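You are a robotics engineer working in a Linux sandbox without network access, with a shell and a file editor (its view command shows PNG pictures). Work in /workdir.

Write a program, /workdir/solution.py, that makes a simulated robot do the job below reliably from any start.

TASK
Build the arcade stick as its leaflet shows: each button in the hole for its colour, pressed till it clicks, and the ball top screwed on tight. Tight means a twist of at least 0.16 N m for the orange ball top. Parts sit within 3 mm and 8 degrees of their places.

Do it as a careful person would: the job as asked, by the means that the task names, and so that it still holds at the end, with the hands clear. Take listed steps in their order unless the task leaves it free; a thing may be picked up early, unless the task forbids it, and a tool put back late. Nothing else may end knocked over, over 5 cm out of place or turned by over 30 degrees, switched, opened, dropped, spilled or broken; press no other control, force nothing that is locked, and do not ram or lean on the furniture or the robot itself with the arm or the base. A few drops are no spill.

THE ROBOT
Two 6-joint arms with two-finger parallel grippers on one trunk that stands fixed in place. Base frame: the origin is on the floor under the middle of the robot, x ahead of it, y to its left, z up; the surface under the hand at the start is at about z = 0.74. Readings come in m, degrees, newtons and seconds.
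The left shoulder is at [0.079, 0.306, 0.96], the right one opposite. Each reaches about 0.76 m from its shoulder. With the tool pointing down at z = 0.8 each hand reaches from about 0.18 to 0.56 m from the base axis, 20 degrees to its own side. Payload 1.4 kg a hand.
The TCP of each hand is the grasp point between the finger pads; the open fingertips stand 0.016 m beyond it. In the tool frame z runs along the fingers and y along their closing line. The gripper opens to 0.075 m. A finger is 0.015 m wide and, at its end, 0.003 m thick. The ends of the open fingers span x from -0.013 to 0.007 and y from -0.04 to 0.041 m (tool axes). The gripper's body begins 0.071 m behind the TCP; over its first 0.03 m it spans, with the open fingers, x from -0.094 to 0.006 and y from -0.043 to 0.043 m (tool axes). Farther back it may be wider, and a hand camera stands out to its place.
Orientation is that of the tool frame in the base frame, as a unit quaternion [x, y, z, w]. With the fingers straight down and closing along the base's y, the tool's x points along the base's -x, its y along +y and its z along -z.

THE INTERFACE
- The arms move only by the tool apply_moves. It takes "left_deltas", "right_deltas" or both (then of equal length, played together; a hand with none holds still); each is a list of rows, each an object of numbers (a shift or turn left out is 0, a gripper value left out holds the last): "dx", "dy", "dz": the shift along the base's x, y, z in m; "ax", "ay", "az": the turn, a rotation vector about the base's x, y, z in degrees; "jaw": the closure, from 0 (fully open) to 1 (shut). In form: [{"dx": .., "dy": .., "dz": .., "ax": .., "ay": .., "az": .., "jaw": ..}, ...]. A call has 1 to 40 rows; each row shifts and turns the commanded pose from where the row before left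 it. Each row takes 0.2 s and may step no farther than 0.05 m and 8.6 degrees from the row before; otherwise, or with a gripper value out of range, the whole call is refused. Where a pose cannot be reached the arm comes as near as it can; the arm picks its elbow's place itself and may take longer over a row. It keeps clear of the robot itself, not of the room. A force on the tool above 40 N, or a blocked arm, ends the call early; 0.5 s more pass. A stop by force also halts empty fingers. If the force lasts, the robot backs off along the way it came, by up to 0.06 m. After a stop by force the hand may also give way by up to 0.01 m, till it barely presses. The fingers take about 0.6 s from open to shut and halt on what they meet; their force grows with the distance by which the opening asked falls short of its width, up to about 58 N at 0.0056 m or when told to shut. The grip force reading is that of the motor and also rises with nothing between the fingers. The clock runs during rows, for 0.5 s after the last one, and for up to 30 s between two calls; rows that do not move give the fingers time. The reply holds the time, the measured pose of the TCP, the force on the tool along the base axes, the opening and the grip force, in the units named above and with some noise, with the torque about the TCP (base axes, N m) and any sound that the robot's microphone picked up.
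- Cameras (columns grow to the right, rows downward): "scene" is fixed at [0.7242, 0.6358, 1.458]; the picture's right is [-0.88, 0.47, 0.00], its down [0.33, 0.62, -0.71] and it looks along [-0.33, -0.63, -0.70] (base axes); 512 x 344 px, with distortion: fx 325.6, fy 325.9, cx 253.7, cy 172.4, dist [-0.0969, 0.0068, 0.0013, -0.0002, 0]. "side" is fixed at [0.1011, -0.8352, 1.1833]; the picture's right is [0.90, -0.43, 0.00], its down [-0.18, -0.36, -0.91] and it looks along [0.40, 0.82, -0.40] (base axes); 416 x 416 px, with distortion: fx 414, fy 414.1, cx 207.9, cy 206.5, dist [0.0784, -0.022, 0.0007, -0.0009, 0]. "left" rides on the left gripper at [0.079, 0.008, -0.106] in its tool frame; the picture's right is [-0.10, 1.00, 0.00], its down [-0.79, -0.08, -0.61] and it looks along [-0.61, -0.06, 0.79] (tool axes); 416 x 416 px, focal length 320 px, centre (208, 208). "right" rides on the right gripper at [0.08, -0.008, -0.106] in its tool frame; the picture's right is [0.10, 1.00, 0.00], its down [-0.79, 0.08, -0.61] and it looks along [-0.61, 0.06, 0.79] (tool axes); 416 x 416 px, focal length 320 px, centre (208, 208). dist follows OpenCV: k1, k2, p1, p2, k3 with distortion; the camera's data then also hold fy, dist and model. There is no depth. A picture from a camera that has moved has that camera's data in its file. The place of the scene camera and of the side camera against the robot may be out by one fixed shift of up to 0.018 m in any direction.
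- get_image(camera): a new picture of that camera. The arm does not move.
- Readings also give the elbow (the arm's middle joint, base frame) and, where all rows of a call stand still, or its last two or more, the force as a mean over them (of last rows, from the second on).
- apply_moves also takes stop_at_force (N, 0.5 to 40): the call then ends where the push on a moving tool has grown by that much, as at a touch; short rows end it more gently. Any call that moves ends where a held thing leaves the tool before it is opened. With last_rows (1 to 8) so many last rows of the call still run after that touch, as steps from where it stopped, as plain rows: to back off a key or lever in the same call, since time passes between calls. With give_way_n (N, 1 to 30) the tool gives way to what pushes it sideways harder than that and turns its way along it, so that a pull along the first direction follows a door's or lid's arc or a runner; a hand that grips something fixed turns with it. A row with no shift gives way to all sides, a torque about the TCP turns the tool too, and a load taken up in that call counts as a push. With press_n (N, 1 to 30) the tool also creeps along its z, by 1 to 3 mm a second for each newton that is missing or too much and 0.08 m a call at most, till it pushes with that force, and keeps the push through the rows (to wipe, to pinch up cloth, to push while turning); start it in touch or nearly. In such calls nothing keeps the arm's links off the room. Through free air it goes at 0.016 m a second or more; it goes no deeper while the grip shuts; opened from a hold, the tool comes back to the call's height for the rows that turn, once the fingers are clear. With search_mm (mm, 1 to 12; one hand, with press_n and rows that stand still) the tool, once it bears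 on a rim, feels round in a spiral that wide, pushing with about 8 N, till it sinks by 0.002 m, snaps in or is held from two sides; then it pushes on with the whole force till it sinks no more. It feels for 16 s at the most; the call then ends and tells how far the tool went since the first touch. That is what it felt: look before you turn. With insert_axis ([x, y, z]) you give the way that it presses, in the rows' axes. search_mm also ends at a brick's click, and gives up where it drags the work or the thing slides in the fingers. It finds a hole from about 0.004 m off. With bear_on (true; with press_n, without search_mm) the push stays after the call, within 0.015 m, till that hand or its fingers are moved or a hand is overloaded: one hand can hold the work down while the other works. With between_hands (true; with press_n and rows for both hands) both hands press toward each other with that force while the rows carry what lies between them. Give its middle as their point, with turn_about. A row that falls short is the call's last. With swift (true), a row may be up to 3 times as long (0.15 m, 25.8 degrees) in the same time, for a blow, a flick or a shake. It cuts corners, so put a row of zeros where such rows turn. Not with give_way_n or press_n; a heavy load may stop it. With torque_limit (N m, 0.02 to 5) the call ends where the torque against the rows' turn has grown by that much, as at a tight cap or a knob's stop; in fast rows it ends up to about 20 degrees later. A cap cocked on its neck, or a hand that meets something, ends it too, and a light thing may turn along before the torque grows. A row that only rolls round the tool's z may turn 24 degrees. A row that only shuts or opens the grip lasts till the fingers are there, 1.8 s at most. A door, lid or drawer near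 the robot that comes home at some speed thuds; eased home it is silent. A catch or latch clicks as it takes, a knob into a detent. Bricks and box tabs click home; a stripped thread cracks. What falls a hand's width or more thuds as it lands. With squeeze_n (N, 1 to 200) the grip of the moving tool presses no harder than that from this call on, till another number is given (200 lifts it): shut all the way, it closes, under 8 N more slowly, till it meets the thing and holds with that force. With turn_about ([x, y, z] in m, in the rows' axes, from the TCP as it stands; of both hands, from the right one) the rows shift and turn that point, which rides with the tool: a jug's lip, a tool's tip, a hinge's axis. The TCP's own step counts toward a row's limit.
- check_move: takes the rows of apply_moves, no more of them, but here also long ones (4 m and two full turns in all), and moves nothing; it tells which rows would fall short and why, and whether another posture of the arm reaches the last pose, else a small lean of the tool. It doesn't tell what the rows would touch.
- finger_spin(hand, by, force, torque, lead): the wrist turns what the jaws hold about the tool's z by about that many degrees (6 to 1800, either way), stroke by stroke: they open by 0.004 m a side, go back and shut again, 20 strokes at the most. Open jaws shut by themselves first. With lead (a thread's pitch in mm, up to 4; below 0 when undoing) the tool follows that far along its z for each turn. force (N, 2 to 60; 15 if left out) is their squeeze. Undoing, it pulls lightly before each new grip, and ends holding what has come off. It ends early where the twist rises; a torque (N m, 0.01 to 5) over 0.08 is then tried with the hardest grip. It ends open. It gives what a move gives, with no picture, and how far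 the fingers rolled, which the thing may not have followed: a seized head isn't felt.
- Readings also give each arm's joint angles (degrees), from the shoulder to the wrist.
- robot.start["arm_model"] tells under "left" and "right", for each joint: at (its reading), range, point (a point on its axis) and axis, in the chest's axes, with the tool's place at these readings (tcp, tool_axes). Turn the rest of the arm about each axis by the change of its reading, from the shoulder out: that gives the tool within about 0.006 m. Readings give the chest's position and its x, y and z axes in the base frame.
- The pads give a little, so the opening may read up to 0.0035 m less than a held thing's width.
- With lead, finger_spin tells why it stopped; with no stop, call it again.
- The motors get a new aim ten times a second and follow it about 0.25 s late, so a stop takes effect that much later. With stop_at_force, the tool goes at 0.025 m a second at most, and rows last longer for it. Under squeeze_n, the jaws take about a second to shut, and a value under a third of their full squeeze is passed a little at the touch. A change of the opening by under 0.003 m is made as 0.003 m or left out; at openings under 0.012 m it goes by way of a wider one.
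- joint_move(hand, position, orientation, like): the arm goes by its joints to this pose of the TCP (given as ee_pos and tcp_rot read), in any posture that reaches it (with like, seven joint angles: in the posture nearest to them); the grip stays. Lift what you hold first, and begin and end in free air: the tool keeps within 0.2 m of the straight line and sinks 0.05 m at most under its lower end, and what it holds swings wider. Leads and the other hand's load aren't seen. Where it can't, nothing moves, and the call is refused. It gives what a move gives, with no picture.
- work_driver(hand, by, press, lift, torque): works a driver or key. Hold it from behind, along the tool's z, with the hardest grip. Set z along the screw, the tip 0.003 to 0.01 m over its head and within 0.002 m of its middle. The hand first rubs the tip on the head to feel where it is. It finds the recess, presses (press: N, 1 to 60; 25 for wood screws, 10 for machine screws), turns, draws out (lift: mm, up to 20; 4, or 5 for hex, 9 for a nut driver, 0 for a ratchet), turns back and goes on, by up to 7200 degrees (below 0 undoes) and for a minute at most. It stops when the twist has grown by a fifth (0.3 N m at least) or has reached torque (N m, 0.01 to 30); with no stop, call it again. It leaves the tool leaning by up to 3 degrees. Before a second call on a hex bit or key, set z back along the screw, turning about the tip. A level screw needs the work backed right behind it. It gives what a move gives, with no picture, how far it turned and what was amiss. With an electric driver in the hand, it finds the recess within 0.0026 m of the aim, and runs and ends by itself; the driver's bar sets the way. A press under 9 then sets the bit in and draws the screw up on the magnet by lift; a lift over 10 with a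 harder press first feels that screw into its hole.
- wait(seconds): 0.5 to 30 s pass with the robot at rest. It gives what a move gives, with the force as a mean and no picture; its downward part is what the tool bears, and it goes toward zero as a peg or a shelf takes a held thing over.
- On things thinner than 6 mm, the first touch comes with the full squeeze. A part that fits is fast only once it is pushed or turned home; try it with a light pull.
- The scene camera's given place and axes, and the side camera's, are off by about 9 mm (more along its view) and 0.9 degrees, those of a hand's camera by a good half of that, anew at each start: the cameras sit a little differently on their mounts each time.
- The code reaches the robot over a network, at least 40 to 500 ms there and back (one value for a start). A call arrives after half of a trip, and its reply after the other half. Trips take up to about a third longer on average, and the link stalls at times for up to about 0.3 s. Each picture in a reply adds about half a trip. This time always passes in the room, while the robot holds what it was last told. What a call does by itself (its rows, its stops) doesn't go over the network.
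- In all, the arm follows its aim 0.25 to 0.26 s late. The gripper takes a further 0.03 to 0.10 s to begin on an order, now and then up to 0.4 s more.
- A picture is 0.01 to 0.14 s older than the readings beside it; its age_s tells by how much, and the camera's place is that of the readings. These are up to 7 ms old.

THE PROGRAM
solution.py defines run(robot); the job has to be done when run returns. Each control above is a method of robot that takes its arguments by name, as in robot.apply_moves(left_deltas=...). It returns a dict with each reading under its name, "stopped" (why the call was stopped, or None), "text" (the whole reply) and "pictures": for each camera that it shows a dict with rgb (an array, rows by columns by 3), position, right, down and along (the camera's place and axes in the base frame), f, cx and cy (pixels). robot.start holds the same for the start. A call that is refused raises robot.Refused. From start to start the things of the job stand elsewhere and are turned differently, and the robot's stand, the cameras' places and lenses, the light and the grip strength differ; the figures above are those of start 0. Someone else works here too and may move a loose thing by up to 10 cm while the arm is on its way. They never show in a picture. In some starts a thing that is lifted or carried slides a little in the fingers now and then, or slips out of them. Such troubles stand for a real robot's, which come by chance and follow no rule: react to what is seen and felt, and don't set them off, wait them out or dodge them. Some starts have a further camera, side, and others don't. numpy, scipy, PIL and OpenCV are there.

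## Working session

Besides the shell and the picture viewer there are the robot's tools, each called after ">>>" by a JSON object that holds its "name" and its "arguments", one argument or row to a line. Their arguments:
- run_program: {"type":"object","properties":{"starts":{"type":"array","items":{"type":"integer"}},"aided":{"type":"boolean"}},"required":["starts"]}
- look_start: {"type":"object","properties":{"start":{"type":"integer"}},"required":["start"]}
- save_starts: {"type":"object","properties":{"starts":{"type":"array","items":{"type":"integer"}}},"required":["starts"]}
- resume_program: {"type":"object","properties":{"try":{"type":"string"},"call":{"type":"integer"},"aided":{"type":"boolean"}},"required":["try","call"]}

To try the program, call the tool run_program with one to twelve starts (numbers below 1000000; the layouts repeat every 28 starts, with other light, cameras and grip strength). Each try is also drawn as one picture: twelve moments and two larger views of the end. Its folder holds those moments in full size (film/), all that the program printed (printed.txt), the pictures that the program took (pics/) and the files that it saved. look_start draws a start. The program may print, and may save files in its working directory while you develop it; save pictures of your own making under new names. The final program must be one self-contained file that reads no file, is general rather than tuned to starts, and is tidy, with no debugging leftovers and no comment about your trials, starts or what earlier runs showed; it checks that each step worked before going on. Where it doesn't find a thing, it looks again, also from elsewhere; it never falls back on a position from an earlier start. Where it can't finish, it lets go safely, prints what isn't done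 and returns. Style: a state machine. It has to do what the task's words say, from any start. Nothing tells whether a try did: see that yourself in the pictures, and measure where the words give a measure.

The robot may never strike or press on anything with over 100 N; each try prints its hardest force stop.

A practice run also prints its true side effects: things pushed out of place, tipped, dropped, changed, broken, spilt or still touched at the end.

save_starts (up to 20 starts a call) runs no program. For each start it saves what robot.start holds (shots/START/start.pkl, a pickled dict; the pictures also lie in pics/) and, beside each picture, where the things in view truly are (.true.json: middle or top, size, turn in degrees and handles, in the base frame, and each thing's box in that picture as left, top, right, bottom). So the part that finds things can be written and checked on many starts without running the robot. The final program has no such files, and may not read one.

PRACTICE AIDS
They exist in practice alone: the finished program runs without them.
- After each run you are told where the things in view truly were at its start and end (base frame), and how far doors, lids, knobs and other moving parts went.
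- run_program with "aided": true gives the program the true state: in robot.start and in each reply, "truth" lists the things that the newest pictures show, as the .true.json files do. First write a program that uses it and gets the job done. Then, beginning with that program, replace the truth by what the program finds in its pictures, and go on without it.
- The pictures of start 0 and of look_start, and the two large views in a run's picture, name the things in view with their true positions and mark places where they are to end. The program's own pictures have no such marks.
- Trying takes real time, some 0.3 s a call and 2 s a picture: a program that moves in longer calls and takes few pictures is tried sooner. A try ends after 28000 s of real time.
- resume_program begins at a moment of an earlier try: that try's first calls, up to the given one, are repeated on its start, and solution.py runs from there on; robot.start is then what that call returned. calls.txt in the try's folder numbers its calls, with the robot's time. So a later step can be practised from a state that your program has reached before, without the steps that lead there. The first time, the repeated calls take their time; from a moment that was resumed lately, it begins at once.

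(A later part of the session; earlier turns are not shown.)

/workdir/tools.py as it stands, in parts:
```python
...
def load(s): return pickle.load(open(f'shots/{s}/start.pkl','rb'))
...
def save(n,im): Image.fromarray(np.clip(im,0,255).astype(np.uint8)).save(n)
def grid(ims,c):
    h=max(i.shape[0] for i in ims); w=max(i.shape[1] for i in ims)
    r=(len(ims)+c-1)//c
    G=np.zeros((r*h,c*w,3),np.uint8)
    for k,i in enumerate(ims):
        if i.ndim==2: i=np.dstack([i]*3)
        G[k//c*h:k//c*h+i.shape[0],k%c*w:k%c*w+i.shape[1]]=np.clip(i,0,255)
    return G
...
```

```bash
cd /workdir && ls && cat kin.py xlib.py tools.py
```

```text
CAL.pkl
CAL2.pkl
W.pkl
cal.py
cal2.py
cal3.py
cal4.py
cal5.py
cal6.py
cal7.py
cal8.py
fits.pkl
fits2.pkl
kin.py
mosaic.npy
pics
rings.npy
rings0.npy
runs
shots
solution.py
start0
tools.py
v
x1.py
x2.py
x3.py
x4.py
xlib.py
import numpy as np
from scipy.spatial.transform import Rotation as Rot
def rotm(a,t):
    K=np.array([[0,-a[2],a[1]],[a[2],0,-a[0]],[-a[1],a[0],0]])
    return np.eye(3)+np.sin(t)*K+(1-np.cos(t))*K@K
class Kin:
    def __init__(s,start,h):
        m=start['arm_model'][h]; idx=[0,1,3,4,5,6]
        C=np.array(start['chest axes']).T; c=np.array(start['chest position'])
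        s.at=np.array(m['at'])[idx]; s.rng=np.array(m['range'])[idx]
        s.pt=np.array(m['point'])[idx]@C.T+c; s.ax=np.array(m['axis'])[idx]@C.T
        s.ax/=np.linalg.norm(s.ax,axis=1)[:,None]
        s.tcp=C@np.array(m['tcp'])+c; s.R=Rot.from_matrix(C@np.array(m['tool_axes']).T).as_matrix()
    def fk(s,q):
        R=np.eye(3); t=np.zeros(3); P=[];A=[]
        for i in range(6):
            P.append(R@s.pt[i]+t); A.append(R@s.ax[i])
            Ri=rotm(s.ax[i],np.radians(q[i]-s.at[i]))
            t=t+R@(s.pt[i]-Ri@s.pt[i]); R=R@Ri
        return R@s.tcp+t,R@s.R,np.array(P),np.array(A)
    def ik(s,p,R,q0):
        q=np.array(q0,float)
        for it in range(60):
            pp,RR,P,A=s.fk(q)
            e=np.r_[p-pp,0.2*Rot.from_matrix(R@RR.T).as_rotvec()]
            if np.linalg.norm(e)<2e-5: break
            J=np.vstack([np.cross(A,pp-P).T,0.2*A.T])
            dq=np.degrees(np.linalg.solve(J.T@J+1e-4*np.eye(6),J.T@e))
            dq*=min(1,20/np.abs(dq).max())
            q=np.clip(q+dq,s.rng[:,0],s.rng[:,1])
        return q,np.linalg.norm(e)
def pose(yaw,pitch=0):
    "tool frame: fingers lean by pitch toward heading yaw"
    return Rot.from_euler('z',yaw,degrees=True).as_matrix()@Rot.from_euler('y',-pitch,degrees=True).as_matrix()@np.diag([-1.,1,-1])
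import pickle, time
np.set_printoptions(precision=4,suppress=True,linewidth=170)
class Bot:
    def __init__(s,robot):
        s.r=robot; s.last=robot.start; s.log=[('start',None,robot.start)]
        s.kin={h:Kin(robot.start,h) for h in ('left','right')} if 'arm_model' in robot.start else None
        s.cmd={h:s.pose(h) for h in ('left','right')}
    def pose(s,h):
        return np.array(s.last[h+'_ee_pos']),Rot.from_quat(s.last[h+'_tcp_rot']).as_matrix()
    def call(s,name,**kw):
        t=time.time(); r=getattr(s.r,name)(**kw); s.log.append((name,kw,r))
        if 'left_ee_pos' in r: s.last=r
        s.dt=time.time()-t
        return r
    def go(s,h,p,R,jaw=None,step=0.04,ang=7,hold=0,show=True,**kw):
        p0,R0=s.cmd[h]; p=np.array(p,float); w=Rot.from_matrix(R@R0.T).as_rotvec(degrees=True)
        n=max(1,int(np.ceil(max(np.linalg.norm(p-p0)/step,np.linalg.norm(w)/ang))))
        row=dict(zip(['dx','dy','dz','ax','ay','az'],map(float,np.r_[(p-p0)/n,w/n])))
        if jaw is not None: row['jaw']=jaw
        r=s.call('apply_moves',**{h+'_deltas':[dict(row) for _ in range(n)]+[{'dx':0.} for _ in range(hold)]},**kw)
        s.cmd[h]=(p,R)
        if show: s.show(h)
        return r
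    def show(s,h):
        pm,Rm=s.pose(h); p,R=s.cmd[h]; r=s.last
        print(len(s.log)-1,h,'t',r['clock'],'rt %.1f'%s.dt,'p',pm,'err mm',((pm-p)*1e3).round(1),'deg',Rot.from_matrix(Rm@R.T).as_rotvec(degrees=True).round(1),'F',r[h+'_wrist_force'],'w',r[h+'_gripper_width'],r['stopped'])
    def pic(s,c): return s.call('get_image',camera=c)['pictures'][c]
    def dump(s): pickle.dump(s.log,open('log.pkl','wb'))
import pickle, json, numpy as np, cv2
from PIL import Image
def load(s): return pickle.load(open(f'shots/{s}/start.pkl','rb'))
def truth(s,c='scene'): return json.load(open(f'shots/{s}/pics/000_{c}.true.json'))['things']
def up(im,k,interp=cv2.INTER_CUBIC): return cv2.resize(im,None,fx=k,fy=k,interpolation=interp)
def save(n,im): Image.fromarray(np.clip(im,0,255).astype(np.uint8)).save(n)
def grid(ims,c):
    h=max(i.shape[0] for i in ims); w=max(i.shape[1] for i in ims)
    r=(len(ims)+c-1)//c
    G=np.zeros((r*h,c*w,3),np.uint8)
    for k,i in enumerate(ims):
        if i.ndim==2: i=np.dstack([i]*3)
        G[k//c*h:k//c*h+i.shape[0],k%c*w:k%c*w+i.shape[1]]=np.clip(i,0,255)
    return G
def ray(p,u,v):
    K=np.array([[p['f'],0,p['cx']],[0,p.get('fy',p['f']),p['cy']],[0,0,1]])
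    x,y=cv2.undistortPoints(np.array([[[u,v]]],float),K,np.array(p.get('dist',np.zeros(5)),float))[0,0]
    return np.array(p['right'])*x+np.array(p['down'])*y+np.array(p['along'])
def back(p,u,v,z):
    r=ray(p,u,v); c=np.array(p['position']); return c+r*(z-c[2])/r[2]
def tri(obs):
    A=np.zeros((3,3));b=np.zeros(3)
    for p,u,v in obs:
        r=ray(p,u,v); r/=np.linalg.norm(r); M=np.eye(3)-np.outer(r,r); A+=M; b+=M@p['position']
    return np.linalg.solve(A,b)
def proj(p,X):
    X=np.atleast_2d(X)-np.array(p['position']); R=np.array([p['right'],p['down'],p['along']])
    c=X@R.T; x=c[:,0]/c[:,2]; y=c[:,1]/c[:,2]
    if 'dist' in p:
        k1,k2,p1,p2,k3=p['dist']; r=x*x+y*y; g=1+k1*r+k2*r*r+k3*r**3
        x,y=x*g+2*p1*x*y+p2*(r+2*x*x),y*g+p1*(r+2*y*y)+2*p2*x*y
    return np.c_[x*p['f']+p['cx'],y*p.get('fy',p['f'])+p['cy']]
def views(run):
    L=pickle.load(open(f'runs/{run}/log.pkl','rb')); V=[]
    for i,(n,k,r) in enumerate(L):
        if n=='get_image': V.append(dict(h=k['camera'],p=r['pictures'][k['camera']],pre=L[i-1][2],post=L[i+1][2] if i+1<len(L) else None))
    return L[0][2],V
def case_truth(st):
    c=[x for x in st['truth'] if 'case' in x['name']][0]; return np.array(c['centre']),c['yaw']
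def rectify(p,c,yaw,z,res=0.0005,ext=(0.18,0.13)):
    X,Y=np.meshgrid(np.arange(-ext[0],ext[0],res),-np.arange(-ext[1],ext[1],res)); a=np.radians(yaw)
    W=np.dstack([c[0]+np.cos(a)*X-np.sin(a)*Y,c[1]+np.sin(a)*X+np.cos(a)*Y,0*X+z])
    uv=proj(p,W.reshape(-1,3)).reshape(*X.shape,2).astype(np.float32)
    return cv2.remap(p['rgb'],uv[...,0],uv[...,1],cv2.INTER_CUBIC)
```

```bash
cd /workdir && cat cal.py && cat cal4.py && cat cal7.py && cat x4.py
```

```text
from tools import *; from kin import *
from scipy import ndimage as ndi
from scipy.optimize import least_squares
np.set_printoptions(precision=3,suppress=True,linewidth=170)
RINGS=np.array([[-126,75.5,15.5],[-62,75.5,15.5],[-96.5,13,35],[-6,21,18.5],[35,32.5,18.5],[76,32.5,18.5],[117,24.5,18.5],[-6,-22,18.5],[35,-10,18.5],[76,-10,18.5],[117,-18,18.5]])*1e-3
import os
if os.path.exists('rings.npy'): RINGS=np.load('rings.npy')
ZT=0.79
def model(rings,n=28):
    P=[];N=[];I=[]
    for i,(x,y,r) in enumerate(rings):
        a=np.arange(n)*2*np.pi/n; d=np.c_[np.cos(a),np.sin(a),0*a]
        P.append([x,y,0]+r*d); N.append(d); I+= [i]*n
    return np.vstack(P),np.vstack(N),np.array(I)
def cproj(R,c,X,f=320.2):
    Y=(X-c)@R; return Y[...,:2]/Y[...,2:]*f+207.5
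def fmask():
    m=np.ones((416,416),np.uint8)
    cv2.fillPoly(m,[np.array([[0,270],[105,155],[140,155],[150,360],[290,360],[275,155],[320,155],[416,250],[416,416],[0,416]])],0); return m
FM=fmask()
def logim(rgb): return np.log(rgb.astype(np.float32).mean(2)+8)
def coarse(L,R,c,P):
    g=cv2.GaussianBlur(L,(0,0),0.7); rd=np.clip(g-cv2.morphologyEx(g,cv2.MORPH_OPEN,np.ones((7,7))),0,0.5)*FM
    rd=cv2.GaussianBlur(rd,(0,0),2)-cv2.GaussianBlur(rd,(0,0),8); rd=np.pad(cv2.resize(rd,(208,208),interpolation=cv2.INTER_AREA),100)
    best=(-1,)
    for rz in np.radians(np.arange(-8,9,2)):
      for ry in np.radians([-4,0,4]):
       for rx in np.radians([-4,0,4]):
        for dz in (-0.012,0,0.012):
          R2=R@Rot.from_rotvec([rx,ry,rz]).as_matrix(); c2=c+[0,0,dz]
          uv=cproj(R2,c2,P)/2+100; ok=(np.abs(uv-204)<160).all(1)&(((P-c2)@R2)[:,2]>0.03); uv=np.rint(uv[ok]).astype(int)
          if len(uv)<20: continue
          S=np.zeros((41,41),np.float32)
          for u,v in uv: S+=rd[v-20:v+21,u-20:u+21]
          k=np.unravel_index(S.argmax(),S.shape)
          if S.max()>best[0]: best=(S.max(),R2@Rot.from_rotvec([(k[0]-20)*2/320,-(k[1]-20)*2/320,0]).as_matrix(),c2)
    return best
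def measure(L,R,c,P,N,w):
    uv=cproj(R,c,P); T=np.c_[-N[:,1],N[:,0],0*N[:,0]]; t=cproj(R,c,P+1e-4*T)-uv; t/=np.linalg.norm(t,axis=1)[:,None]; n=np.c_[t[:,1],-t[:,0]]
    s=np.arange(-w-4,w+4.1,0.5); G=uv[:,None]+s[None,:,None]*n[:,None]
    pr=sum(ndi.map_coordinates(L,[G[...,1]+k*t[:,1:2],G[...,0]+k*t[:,0:1]],order=1) for k in(-1,0,1))/3
    r=pr[:,8:-8]-np.maximum(pr[:,2:-14],pr[:,14:-2]); pr=pr[:,8:-8]; s=s[8:-8]
    k=np.clip((r-0.01*np.abs(s)).argmax(1),2,len(s)-3); i=np.arange(len(k))
    k=k+np.stack([pr[i,k-1],pr[i,k],pr[i,k+1]]).argmax(0)-1
    a,b,d=pr[i,k-1],pr[i,k],pr[i,k+1]; off=s[k]+0.25*np.clip((a-d)/(a-2*b+d-1e-9),-1,1)
    q=uv+off[:,None]*n; iq=np.clip(np.rint(q).astype(int),0,415)
    ok=(r[i,k]>0.15)&(np.abs(uv-208)<200).all(1)&(FM[iq[:,1],iq[:,0]]>0)&(((P-c)@R)[:,2]>0.03)
    return ok,q,n
def fit(rgb,R,c):
    L=logim(rgb); P,N,I=model(RINGS); b=coarse(L,R,c,P[::2])
    if len(b)<3: return None
    _,R,c=b; Ls=cv2.GaussianBlur(rgb.astype(np.float32).mean(2),(0,0),0.7); Ls=np.log(Ls+8)
    for w in (8,6,4,3,2,2):
        ok,q,n=measure(Ls,R,c,P,N,w)
        if ok.sum()<30: return None
        f=lambda x:np.r_[((cproj(R@Rot.from_rotvec(x[:3]).as_matrix(),c+x[3:],P[ok])-q[ok])*n[ok]).sum(1),x*[5,5,5,30,30,30]]
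        s=least_squares(f,np.zeros(6),loss='cauchy',f_scale=w/4,x_scale=[.01]*3+[.002]*3); R=R@Rot.from_rotvec(s.x[:3]).as_matrix(); c=c+s.x[3:]
    r=s.fun[:-6]; inl=np.abs(r)<0.8; uv=cproj(R,c,P); iq=np.clip(np.rint(uv).astype(int),0,415); vis=((np.abs(uv-208)<200).all(1)&(FM[iq[:,1],iq[:,0]]>0)).sum()
    k=np.flatnonzero(ok)[inl]
    return dict(R=R,c=c,k=k,q=q[k],n=n[k],rms=r[inl].std(),frac=inl.sum()/vis)
if __name__=='__main__':
    out={}
    for run in ['005_start2','005_start12','005_start18','005_start35']:
        st,V=views(run); cc,yaw=case_truth(st); Rc=Rot.from_euler('z',yaw,degrees=True).as_matrix(); cc[2]=ZT; o=[]
        for i,v in enumerate(V):
            if i%43>=36: continue
            p=v['p']; R=Rc.T@Rot.from_matrix(np.array([p['right'],p['down'],p['along']]).T).as_matrix(); c=Rc.T@(p['position']-cc)
            F=fit(p['rgb'],R,c)
            if F and F['frac']>0.7 and len(F['k'])>70: F.update(i=i,R0=R,c0=c); o.append(F)
        out[run]=o; print(run,len(o),np.mean([F['rms'] for F in o]))
    pickle.dump(out,open('fits.pkl','wb'))
from cal3 import *
import sys
def grav(K,q):
    p,R,P,A=K.fk(q); g=np.array([0,0,-9.81])
    pts=[(P[1]+P[2])/2,(P[2]+P[3])/2,P[3]*0.5+P[4]*0.5,P[5],P[5]+R[:,2]*0.05]; m=[1.0,0.9,0.4,0.35,0.7]
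    return np.array([sum(np.cross(pts[k]-P[j],g*m[k])@A[j] for k in range(5) if k+1>=j) for j in range(6)])
def feats(d,use):
    q=d['q']; r=np.radians(q-[0,30,80,60,90,0])
    F=dict(o=np.ones(6),g=d['tau'],s=np.tanh(d['tau']/0.05),b=np.sign(d['dq']),l=r,c=np.cos(r)-1)
    return np.hstack([np.diag(F[u]) for u in use])
def fitrun(D,use):
    for h in D:
        for d in D[h]: d['tau']=grav(d['K'],d['q']); d['f']=feats(d,use)
    n=6*len(use)+6; x=np.zeros(4+2*n); sig=np.r_[0.5,0.5,20,0.4,np.tile(np.r_[[3]*(n-6),[1]*3,[8]*3],2)]; k=np.pi/180
    for it in range(8):
        o=[];JJ=[]; Rw=Rot.from_rotvec([0,0,x[3]*k]).as_matrix()
        for a,h in enumerate(D):
            y=x[4+a*n:4+a*n+n]
            for d in D[h]:
                q=d['q']+d['f']@y[:-6]
                p,R,P,A=d['K'].fk(q); Rc=R@d['M'][0]@Rot.from_rotvec(k*y[-6:-3]).as_matrix(); c=p+R@(d['M'][1]+y[-3:]*1e-3)
                cm=Rw@(d['c']-d['cc'])+d['cc']+x[:3]*1e-3; Rm=Rw@d['R']; tp=Rc@[0,0,0.133]+c
                o.append(np.r_[(Rm@[0,0,0.133]+cm-tp)*1e3,Rot.from_matrix(Rm@Rc.T).as_rotvec(degrees=True)*3])
                J=np.zeros((6,len(x))); J[:3,:3]=-np.eye(3); J[:3,3]=-np.cross([0,0,1],tp-d['cc'])*1e3*k; J[5,3]=-3
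                Jq=np.vstack([np.cross(A,tp-P).T*1e3*k,3*A.T]); J[:,4+a*n:4+a*n+n-6]=Jq@d['f']
                J[:,4+a*n+n-6:4+a*n+n-3]=np.vstack([np.cross(Rc.T,tp-c).T*1e3*k,3*Rc]); J[:3,4+a*n+n-3:4+a*n+n]=R; JJ.append(J)
        o=np.array(o); w=1/(1+(o**2).sum(1)/(3*np.median((o**2).sum(1)))); W=np.repeat(w,6)/0.25; J=np.vstack(JJ)
        x=x+np.linalg.solve(J.T@(J*W[:,None])+np.diag(1/sig**2),J.T@(W*o.ravel())-x/sig**2)
    return x,o
if __name__=='__main__':
  for run in out:
    D=data(run)
    for use in sys.argv[1:]:
        x,r=fitrun(D,use); print(run,use,'case',x[:4].round(1),'rms',(1.48*np.median(np.abs(r),0)/[1,1,1,3,3,3]).round(2))
        if use==sys.argv[-1]:
            for y in x[4:].reshape(2,-1,6): print('   ',' | '.join(' '.join('%5.2f'%v for v in w) for w in y))
from cal5 import *
CAL=pickle.load(open('CAL.pkl','rb'))
def fpts(m,w):
    segs=[((m[0],0,-20),(m[1],0,10),12),((-3,0,m[2]),(4,0,m[2]),3),((m[3],m[4],8),(m[5],m[6],-16),12),((m[7],m[8],-28),(m[9],m[10],-50),8),((m[11],0,-50),(m[0],0,-20),0)]
    P=[];T=[]
    for sg in (1,-1):
        for a,b,n in segs[:4]:
            a=np.array(a,float);b=np.array(b,float); t=np.linspace(0,1,n)[:,None]; p=(a+t*(b-a))*1e-3; p[:,1]+=w/2; p[:,1]*=sg; P.append(p); T.append(np.tile((b-a)*[1,sg,1]/np.linalg.norm(b-a),(n,1)))
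    return np.vstack(P),np.vstack(T)
def edge(L,R,c,P,T,w):
    uv=cproj(R,c,P); t=cproj(R,c,P+1e-4*T)-uv; t/=np.linalg.norm(t,axis=1)[:,None]; n=np.c_[t[:,1],-t[:,0]]
    sgn=np.where(np.arange(len(P))<len(P)//2,1,-1); n*=sgn[:,None]*SG
    s=np.arange(-w-1,w+1.1,0.25); G=uv[:,None]+s[None,:,None]*n[:,None]; pr=ndi.map_coordinates(L,[G[...,1],G[...,0]],order=3)
    g=pr[:,8:]-pr[:,:-8]; kk=g.argmax(1); return uv+s[4:-4][kk,None]*n,n,g.max(1)>8
m0=np.array([-32,-9,15,6.6,3,8,7,8.8,11,10,25,-55.])
obs=[]
for j,((run,h),(y,M,xc,M0,mx)) in enumerate(CAL.items()):
    obs.append((j,0.075,mx)); st,V=views(run)
    for v in [v for v in V if v['h']==h][37:41]: obs.append((j,v['post'][h+'_gripper_width'],v['p']['rgb'].mean(2)))
Ms=[c[1] for c in CAL.values()]; x=np.r_[m0,np.zeros(48)]
cam=lambda x,j:(Ms[j][0]@Rot.from_rotvec(x[12+6*j:15+6*j]*k).as_matrix(),Ms[j][1]+x[15+6*j:18+6*j]*1e-3)
SG=-1
P,T=fpts(m0,0.075); uv=cproj(*Ms[0],P); t=cproj(*Ms[0],P+1e-4*T)-uv; print(uv[0],t[0])
SG=1 if t[0,1]<0 else -1
for w in (6,5,4,3,2,2):
    O=[(j,ww)+edge(L,*cam(x,j),*fpts(x[:12],ww),w) for j,ww,L in obs]
    f=lambda x:np.concatenate([(((cproj(*cam(x,j),fpts(x[:12],ww)[0])-q)*n).sum(1))[ok]/0.4 for j,ww,q,n,ok in O]+[x[12:]/np.tile([.2,.2,.2,.5,1.2,.5],8)*3,(x[:12]-m0)/5])
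    s=least_squares(f,x,loss='soft_l1'); x=s.x; print(np.median(np.abs(s.fun))*0.4,len(s.fun),x[:12].round(2))
print(x[12:].reshape(-1,6).round(2))
ims=[]
for j,ww,L in [obs[0],obs[8],obs[15],obs[27]]:
    im=np.dstack([up(255*(L/150)**0.6,2)]*3).clip(0,255).astype(np.uint8)
    for u in cproj(*cam(x,j),fpts(x[:12],ww)[0]): cv2.circle(im,tuple(np.rint(u*2+.5).astype(int)),2,(255,0,0),-1)
    ims.append(im[300:])
save('v/a.png',grid(ims,2))
for j,kk in enumerate(CAL): CAL[kk]=CAL[kk]+(cam(x,j),)
pickle.dump(CAL,open('CAL2.pkl','wb'))
def run(robot):
    b=Bot(robot); h='left'; res=[]
    def probe(xy,R,jaw,low):
        z0=0.74-low+0.03
        b.go(h,(*xy,z0+0.03),R,jaw=jaw,show=False); b.go(h,(*xy,z0),R,hold=1,show=False)
        r=b.go(h,(*xy,z0-0.07),R,step=0.003,stop_at_force=4,show=False); r2=b.call('wait',seconds=0.5)
        res.append(r2); print(r2['left_ee_pos'],r2['left_ft_torque'],str(r['stopped'])[:60])
        b.call('apply_moves',left_deltas=[{'dz':0.03},{'dz':0.03},{'dz':0}]); b.cmd[h]=b.pose(h)
    def low(R): return min((R@np.array(p))[2]-r for p,r in [((0.085,0.008,-0.113),0.025),((0,0,0.016),0.005),((-0.094,0.05,-0.07),0.01),((-0.094,-0.05,-0.07),0.01),((0.006,0.06,-0.065),0.01),((0.006,-0.06,-0.065),0.01)])
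    try:
        b.go(h,(0.6,0.5,0.93),pose(18,40))
        for pit,roll in [(30,0),(55,0),(62,0),(70,0),(80,0),(90,0),(80,25),(80,-25),(80,45),(80,-45),(80,90),(80,-90),(60,90),(60,-90)]:
            R=pose(18,pit)@Rot.from_euler('z',roll,degrees=True).as_matrix()
            if abs(roll)>60: b.go(h,(0.68,0.51,0.9),pose(18,pit),show=False)
            probe((0.6,0.5) if pit==30 else (0.69,0.51),R,1.0,low(R))
        b.go(h,(0.68,0.51,0.9),pose(18,60),show=False)
        b.go(h,(0.3,0.2,0.95),pose(0,0),show=False)
        for c in ('scene','side'): b.pic(c)
    finally: b.dump()
```

View /workdir/start0/pics/000_scene.png

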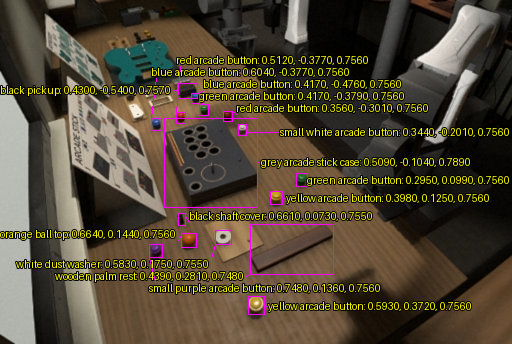

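```bash
cd /workdir && python3 -c "
from tools import *
import json
print(json.load(open('shots/0/pics/000_scene.true.json')))
ims=[load(s)['pictures']['scene']['rgb'] for s in range(12)]
save('v/a.png',grid(ims,3))
"
```

```text
{'time_s': 0.0, 'things': [{'name': 'grey arcade stick case', 'centre': [0.509, -0.104, 0.789], 'size': [0.3, 0.2, 0.098], 'yaw': -93.0, 'tilt': 0, 'foot_top_z': [0.74, 0.838], 'box': [164, 118, 257, 207]}, {'name': 'black shaft cover', 'centre': [0.661, 0.073, 0.755], 'size': [0.014, 0.014, 0.031], 'yaw': -107.0, 'tilt': 0, 'foot_top_z': [0.74, 0.771], 'box': [178, 213, 185, 225]}, {'name': 'white dust washer', 'centre': [0.583, 0.175, 0.755], 'size': [0.042, 0.042, 0.002], 'yaw': -90.0, 'tilt': 0, 'foot_top_z': [0.754, 0.756], 'box': [215, 230, 231, 244]}, {'name': 'wooden palm rest', 'centre': [0.439, 0.281, 0.748], 'size': [0.22, 0.04, 0.017], 'yaw': -1.0, 'tilt': 0, 'foot_top_z': [0.74, 0.757], 'box': [250, 224, 333, 274]}, {'name': 'red arcade button', 'centre': [0.356, -0.301, 0.756], 'size': [0.034, 0.034, 0.033], 'yaw': 46.0, 'tilt': 0, 'foot_top_z': [0.74, 0.773], 'box': [223, 111, 232, 121]}, {'name': 'yellow arcade button', 'centre': [0.593, 0.372, 0.756], 'size': [0.034, 0.034, 0.033], 'yaw': -7.0, 'tilt': 0, 'foot_top_z': [0.74, 0.773], 'box': [248, 296, 264, 314]}, {'name': 'green arcade button', 'centre': [0.417, -0.379, 0.756], 'size': [0.034, 0.034, 0.033], 'yaw': -136.0, 'tilt': 0, 'foot_top_z': [0.74, 0.773], 'box': [199, 104, 208, 115]}, {'name': 'blue arcade button', 'centre': [0.417, -0.476, 0.756], 'size': [0.034, 0.034, 0.033], 'yaw': 83.0, 'tilt': 0, 'foot_top_z': [0.74, 0.773], 'box': [191, 93, 199, 103]}, {'name': 'green arcade button', 'centre': [0.295, 0.099, 0.756], 'size': [0.034, 0.034, 0.033], 'yaw': -25.0, 'tilt':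 0, 'foot_top_z': [0.74, 0.773], 'box': [296, 173, 307, 186]}, {'name': 'blue arcade button', 'centre': [0.604, -0.377, 0.756], 'size': [0.034, 0.034, 0.033], 'yaw': -157.0, 'tilt': 0, 'foot_top_z': [0.74, 0.773], 'box': [151, 118, 161, 130]}, {'name': 'red arcade button', 'centre': [0.512, -0.377, 0.756], 'size': [0.034, 0.034, 0.033], 'yaw': -20.0, 'tilt': 0, 'foot_top_z': [0.74, 0.773], 'box': [176, 112, 185, 123]}, {'name': 'yellow arcade button', 'centre': [0.398, 0.125, 0.756], 'size': [0.034, 0.034, 0.033], 'yaw': -175.0, 'tilt': 0, 'foot_top_z': [0.74, 0.773], 'box': [270, 191, 282, 204]}, {'name': 'small white arcade button', 'centre': [0.344, -0.201, 0.756], 'size': [0.028, 0.028, 0.033], 'yaw': 179.0, 'tilt': 0, 'foot_top_z': [0.74, 0.773], 'box': [238, 124, 246, 135]}, {'name': 'small purple arcade button', 'centre': [0.748, 0.136, 0.756], 'size': [0.028, 0.028, 0.033], 'yaw': -99.0, 'tilt': 0, 'foot_top_z': [0.74, 0.773], 'box': [149, 244, 162, 257]}, {'name': 'orange ball top', 'centre': [0.664, 0.144, 0.756], 'size': [0.034, 0.034, 0.033], 'yaw': -2.0, 'tilt': 0, 'foot_top_z': [0.74, 0.773], 'box': [181, 233, 196, 247]}, {'name': 'black pickup', 'centre': [0.43, -0.54, 0.757], 'size': [0.038, 0.07, 0.034], 'yaw': -90.0, 'tilt': 0, 'foot_top_z': [0.74, 0.774], 'box': [177, 83, 197, 98]}]}
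```

View /workdir/v/a.png

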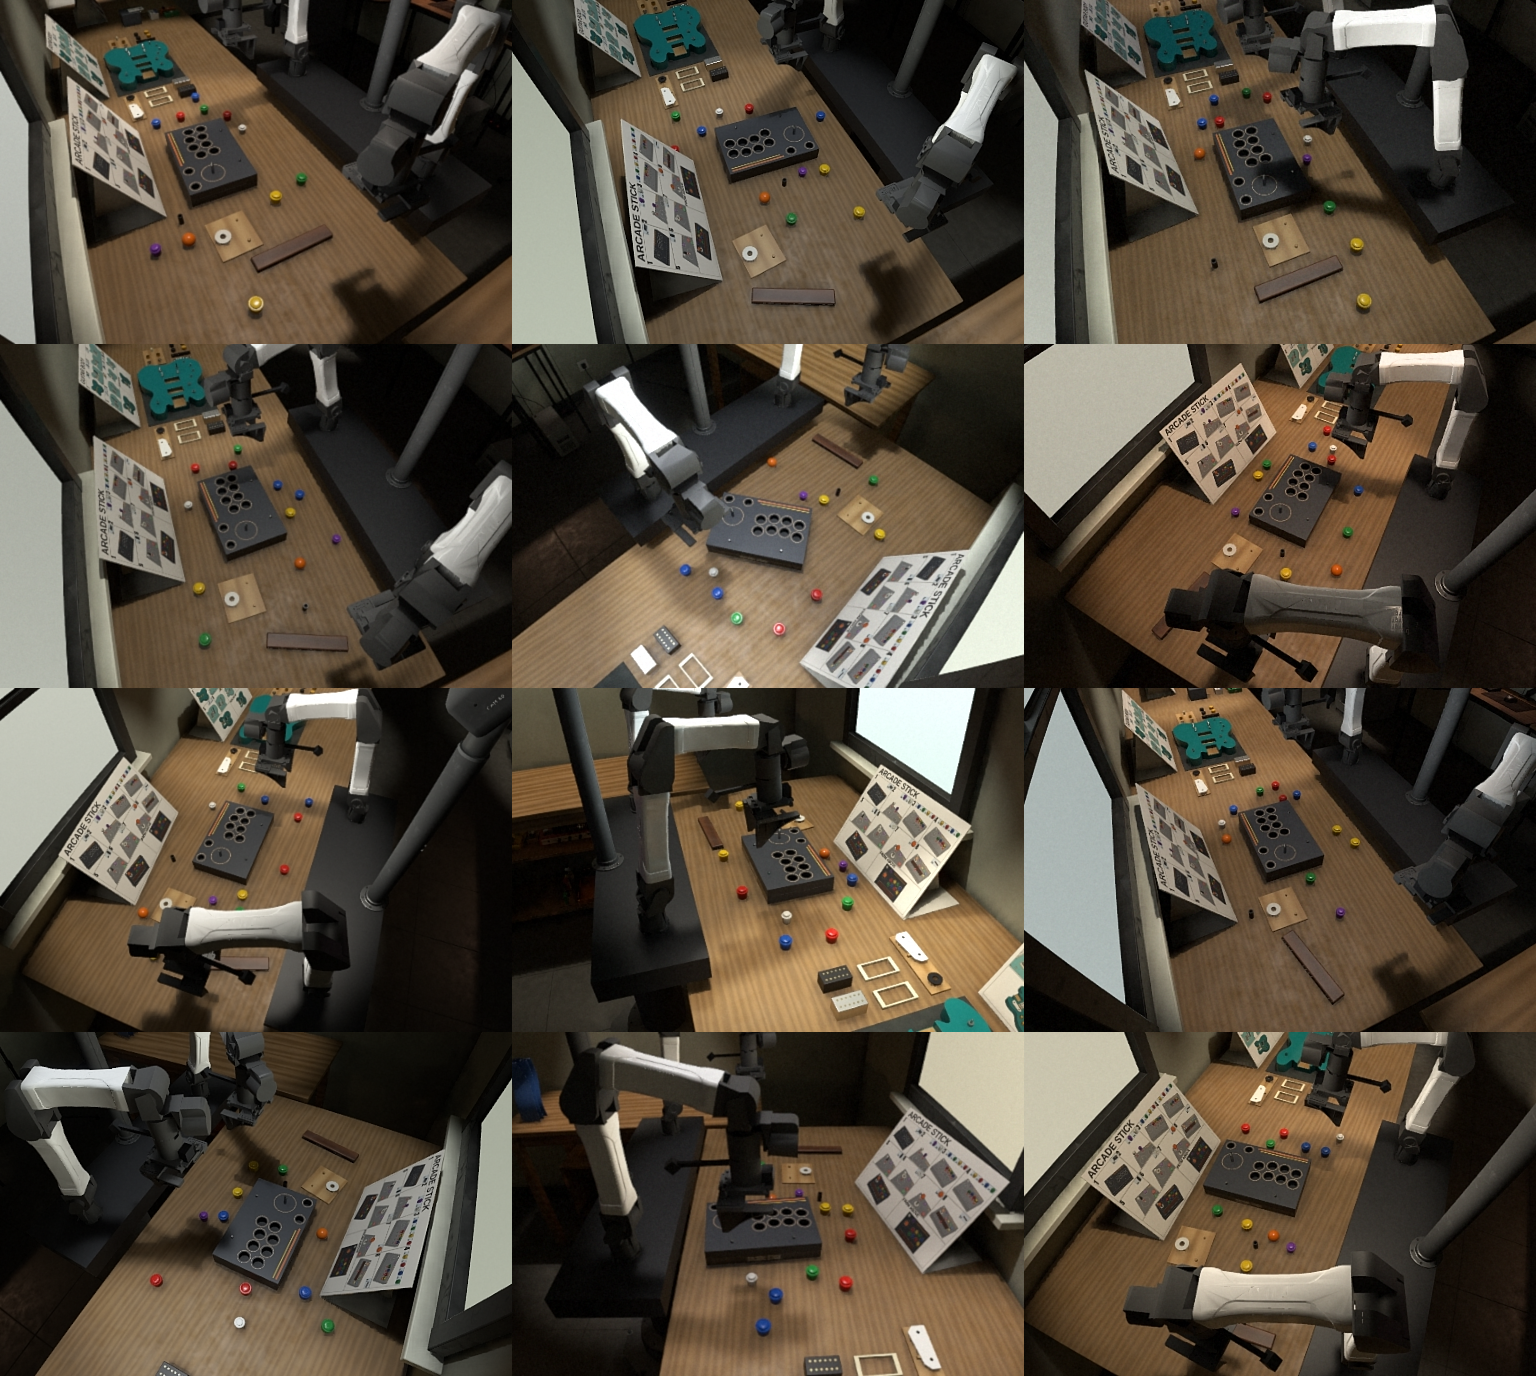

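```bash
cd /workdir && python3 -c "
from tools import *
W=pickle.load(open('W.pkl','rb'))
print(type(W),len(W)); w=W[0] if isinstance(W,list) else W[list(W)[0]]
print(type(w), w.keys() if isinstance(w,dict) else (len(w),w[0].keys()))
L=W if isinstance(W,list) else sum(W.values(),[])
ims=[L[i]['rgb'] for i in np.linspace(0,len(L)-1,12).astype(int)]
save('v/a.png',grid(ims,4))
"; cat cal8.py; cat cal5.py
```

```text
<class 'list'> 284
<class 'dict'> dict_keys(['run', 'rgb', 'h', 'R', 'c', 'T', 'Rc', 'cc'])
from cal5 import *
CAL=pickle.load(open('CAL2.pkl','rb')); W=[]
for run in out:
    st,V=views(run); cc,yaw=case_truth(st); x=CAL[run,'left'][2]; Rc=Rot.from_euler('z',yaw+x[3],degrees=True).as_matrix(); cc[2]=0.797
    T={}
    for f in out[run]: W.append(dict(run=run,rgb=V[f['i']]['p']['rgb'],h=V[f['i']]['h'],R=Rc@f['R'],c=Rc@f['c']+cc,T=st['truth'],Rc=Rc,cc=cc))
pickle.dump(W,open('W.pkl','wb'))
def side(w,p,ext=0.03,z0=-0.012,z1=0.048,res=0.00015):
    d=p-w['c']; d[2]=0; d/=np.linalg.norm(d); e=np.array([d[1],-d[0],0]); X,Z=np.meshgrid(np.arange(-ext,ext,res),np.arange(z1,z0,-res))
    uv=cproj(w['R'],w['c'],p+X[...,None]*e+Z[...,None]*[0,0,1]).astype(np.float32); im=cv2.remap(w['rgb'],uv[...,0],uv[...,1],cv2.INTER_CUBIC)
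    im=(255*(im/220.).clip(0,1)**0.6).astype(np.uint8)
    for g in np.arange(0,0.06,0.01): im[::8,int(g/res)]=(0,255,255); im[int((g+0.008)/res),::8]=(0,255,255)
    cv2.putText(im,'%.0f deg %.0f'%(np.degrees(np.arctan2(w['c'][2]-p[2]-0.02,np.linalg.norm((p-w['c'])[:2]))),1e3*np.linalg.norm(p-w['c'])),(3,15),0,0.5,(255,255,255)); return im
def best(get,n=1):
    o=[]
    for w in W:
        for p in get(w):
            q=p+[0,0,0.02]; uv=cproj(w['R'],w['c'],q+np.array([[0,0,0],[0,0,.025],[0,0,-.025]])); d=np.linalg.norm(q-w['c'])
            if ((q-w['c'])@w['R'])[2]<0.05 or np.abs(uv-208).max()>185 or not FM[uv[:,1].astype(int),uv[:,0].astype(int)].all(): continue
            t=(0.797-w['c'][2])/(p[2]-w['c'][2]); l=(w['c']+t*(p-w['c'])-w['cc'])@w['Rc']
            if p[2]<0.78 and abs(l[0])<0.16 and abs(l[1])<0.11: continue
            el=np.arcsin((w['c'][2]-q[2])/d); o.append((d/np.cos(el)**2,w,p))
    o.sort(key=lambda a:a[0]); return [side(w,p) for _,w,p in o[:n]]
nm=lambda f:(lambda w:[np.r_[t['centre'][:2],0.74] for t in w['T'] if f(t['name']) and not t['tilt']])
loc=lambda *P:(lambda w:[w['Rc']@np.array(p)+w['cc'] for p in P])
ims=best(nm(lambda n:'button' in n and 'small' not in n),3)+best(nm(lambda n:'small' in n),2)+best(nm(lambda n:'ball' in n))+best(nm(lambda n:'cover' in n))+best(nm(lambda n:'washer' in n))+best(loc((-.095,.015,0)),3)+best(loc((.08,-.074,0),(-.08,-.074,0)),2)+best(loc((.15,-.1,-.04),(-.15,-.1,-.04),(-.15,.1,-.04)),2)
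save('v/a.png',grid(ims,5))
from cal4 import *
k=np.pi/180
def chain(K,q,E):
    R=np.eye(3); t=np.zeros(3); P=[];A=[];F=[]
    for i in range(6):
        F.append((R.copy(),R@K.pt[i]+t))
        Re=Rot.from_rotvec(E[i,3:]*k).as_matrix(); t=t+R@(K.pt[i]-Re@K.pt[i]+E[i,:3]*1e-3); R=R@Re
        P.append(R@K.pt[i]+t); A.append(R@K.ax[i])
        Ri=rotm(K.ax[i],np.radians(q[i]-K.at[i])); t=t+R@(K.pt[i]-Ri@K.pt[i]); R=R@Ri
    return R@K.tcp+t,R@K.R,np.array(P),np.array(A),F
def fit2(D,use,sg):
    for h in D:
        for d in D[h]: d['tau']=grav(d['K'],d['q']); d['f']=feats(d,use)
    m=6*len(use); n=m+6+36; x=np.zeros(4+2*n); sig=np.r_[0.4,0.4,20,0.3,np.tile(np.r_[[3]*6,[.5]*(m-6),[0.5]*3,[5]*3,np.ravel(sg)+1e-6],2)]
    for it in range(6):
        o=[];JJ=[]; Rw=Rot.from_rotvec([0,0,x[3]*k]).as_matrix()
        for a,h in enumerate(D):
            y=x[4+a*n:4+a*n+n]; b=4+a*n
            for d in D[h]:
                q=d['q']+d['f']@y[:m]
                p,R,P,A,F=chain(d['K'],q,y[m+6:].reshape(6,6)); Rc=R@d['M'][0]@Rot.from_rotvec(k*y[m:m+3]).as_matrix(); c=p+R@(d['M'][1]+y[m+3:m+6]*1e-3)
                cm=Rw@(d['c']-d['cc'])+d['cc']+x[:3]*1e-3; Rm=Rw@d['R']; tp=Rc@[0,0,0.133]+c
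                o.append(np.r_[(Rm@[0,0,0.133]+cm-tp)*1e3,Rot.from_matrix(Rm@Rc.T).as_rotvec(degrees=True)*3])
                J=np.zeros((6,len(x))); J[:3,:3]=-np.eye(3); J[:3,3]=-np.cross([0,0,1],tp-d['cc'])*1e3*k; J[5,3]=-3
                Jq=np.vstack([np.cross(A,tp-P).T*1e3*k,3*A.T]); J[:,b:b+m]=Jq@d['f']
                J[:,b+m:b+m+3]=np.vstack([np.cross(Rc.T,tp-c).T*1e3*k,3*Rc]); J[:3,b+m+3:b+m+6]=R
                for i,(Ri,pi) in enumerate(F):
                    e=b+m+6+6*i; J[:3,e:e+3]=Ri; J[:,e+3:e+6]=np.vstack([np.cross(Ri.T,tp-pi).T*1e3*k,3*Ri])
                JJ.append(J)
        o=np.array(o); w=1/(1+(o**2).sum(1)/(3*np.median((o**2).sum(1)))); W=np.repeat(w,6)/0.1; J=np.vstack(JJ)
        x=x+np.linalg.solve(J.T@(J*W[:,None])+np.diag(1/sig**2),J.T@(W*o.ravel())-x/sig**2)
    return x,o
if __name__=='__main__':
  for run in out:
    D=data(run); Z=np.zeros((6,6)); B=Z.copy(); B[0]=[5,5,5,1,1,1]; T=B.copy(); T[1:,:3]=2; Al=T.copy(); Al[1:,3:]=1
    for nm,use,sg in [('base','o',B),('base','ogb',B),('len','ogb',T),('all','o',Al),('all','og',Al),('all','ogsb',Al)]:
        x,r=fit2(D,use,sg); print(run,nm,use,'case',x[:4].round(1),'rms',(1.48*np.median(np.abs(r),0)/[1,1,1,3,3,3]).round(2))
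    for y in x[4:].reshape(2,-1,6): print('   ',' | '.join(' '.join('%4.1f'%v for v in w) for w in y[:5])); print('        ',' | '.join(' '.join('%4.1f'%v for v in w) for w in y[5:]))
```

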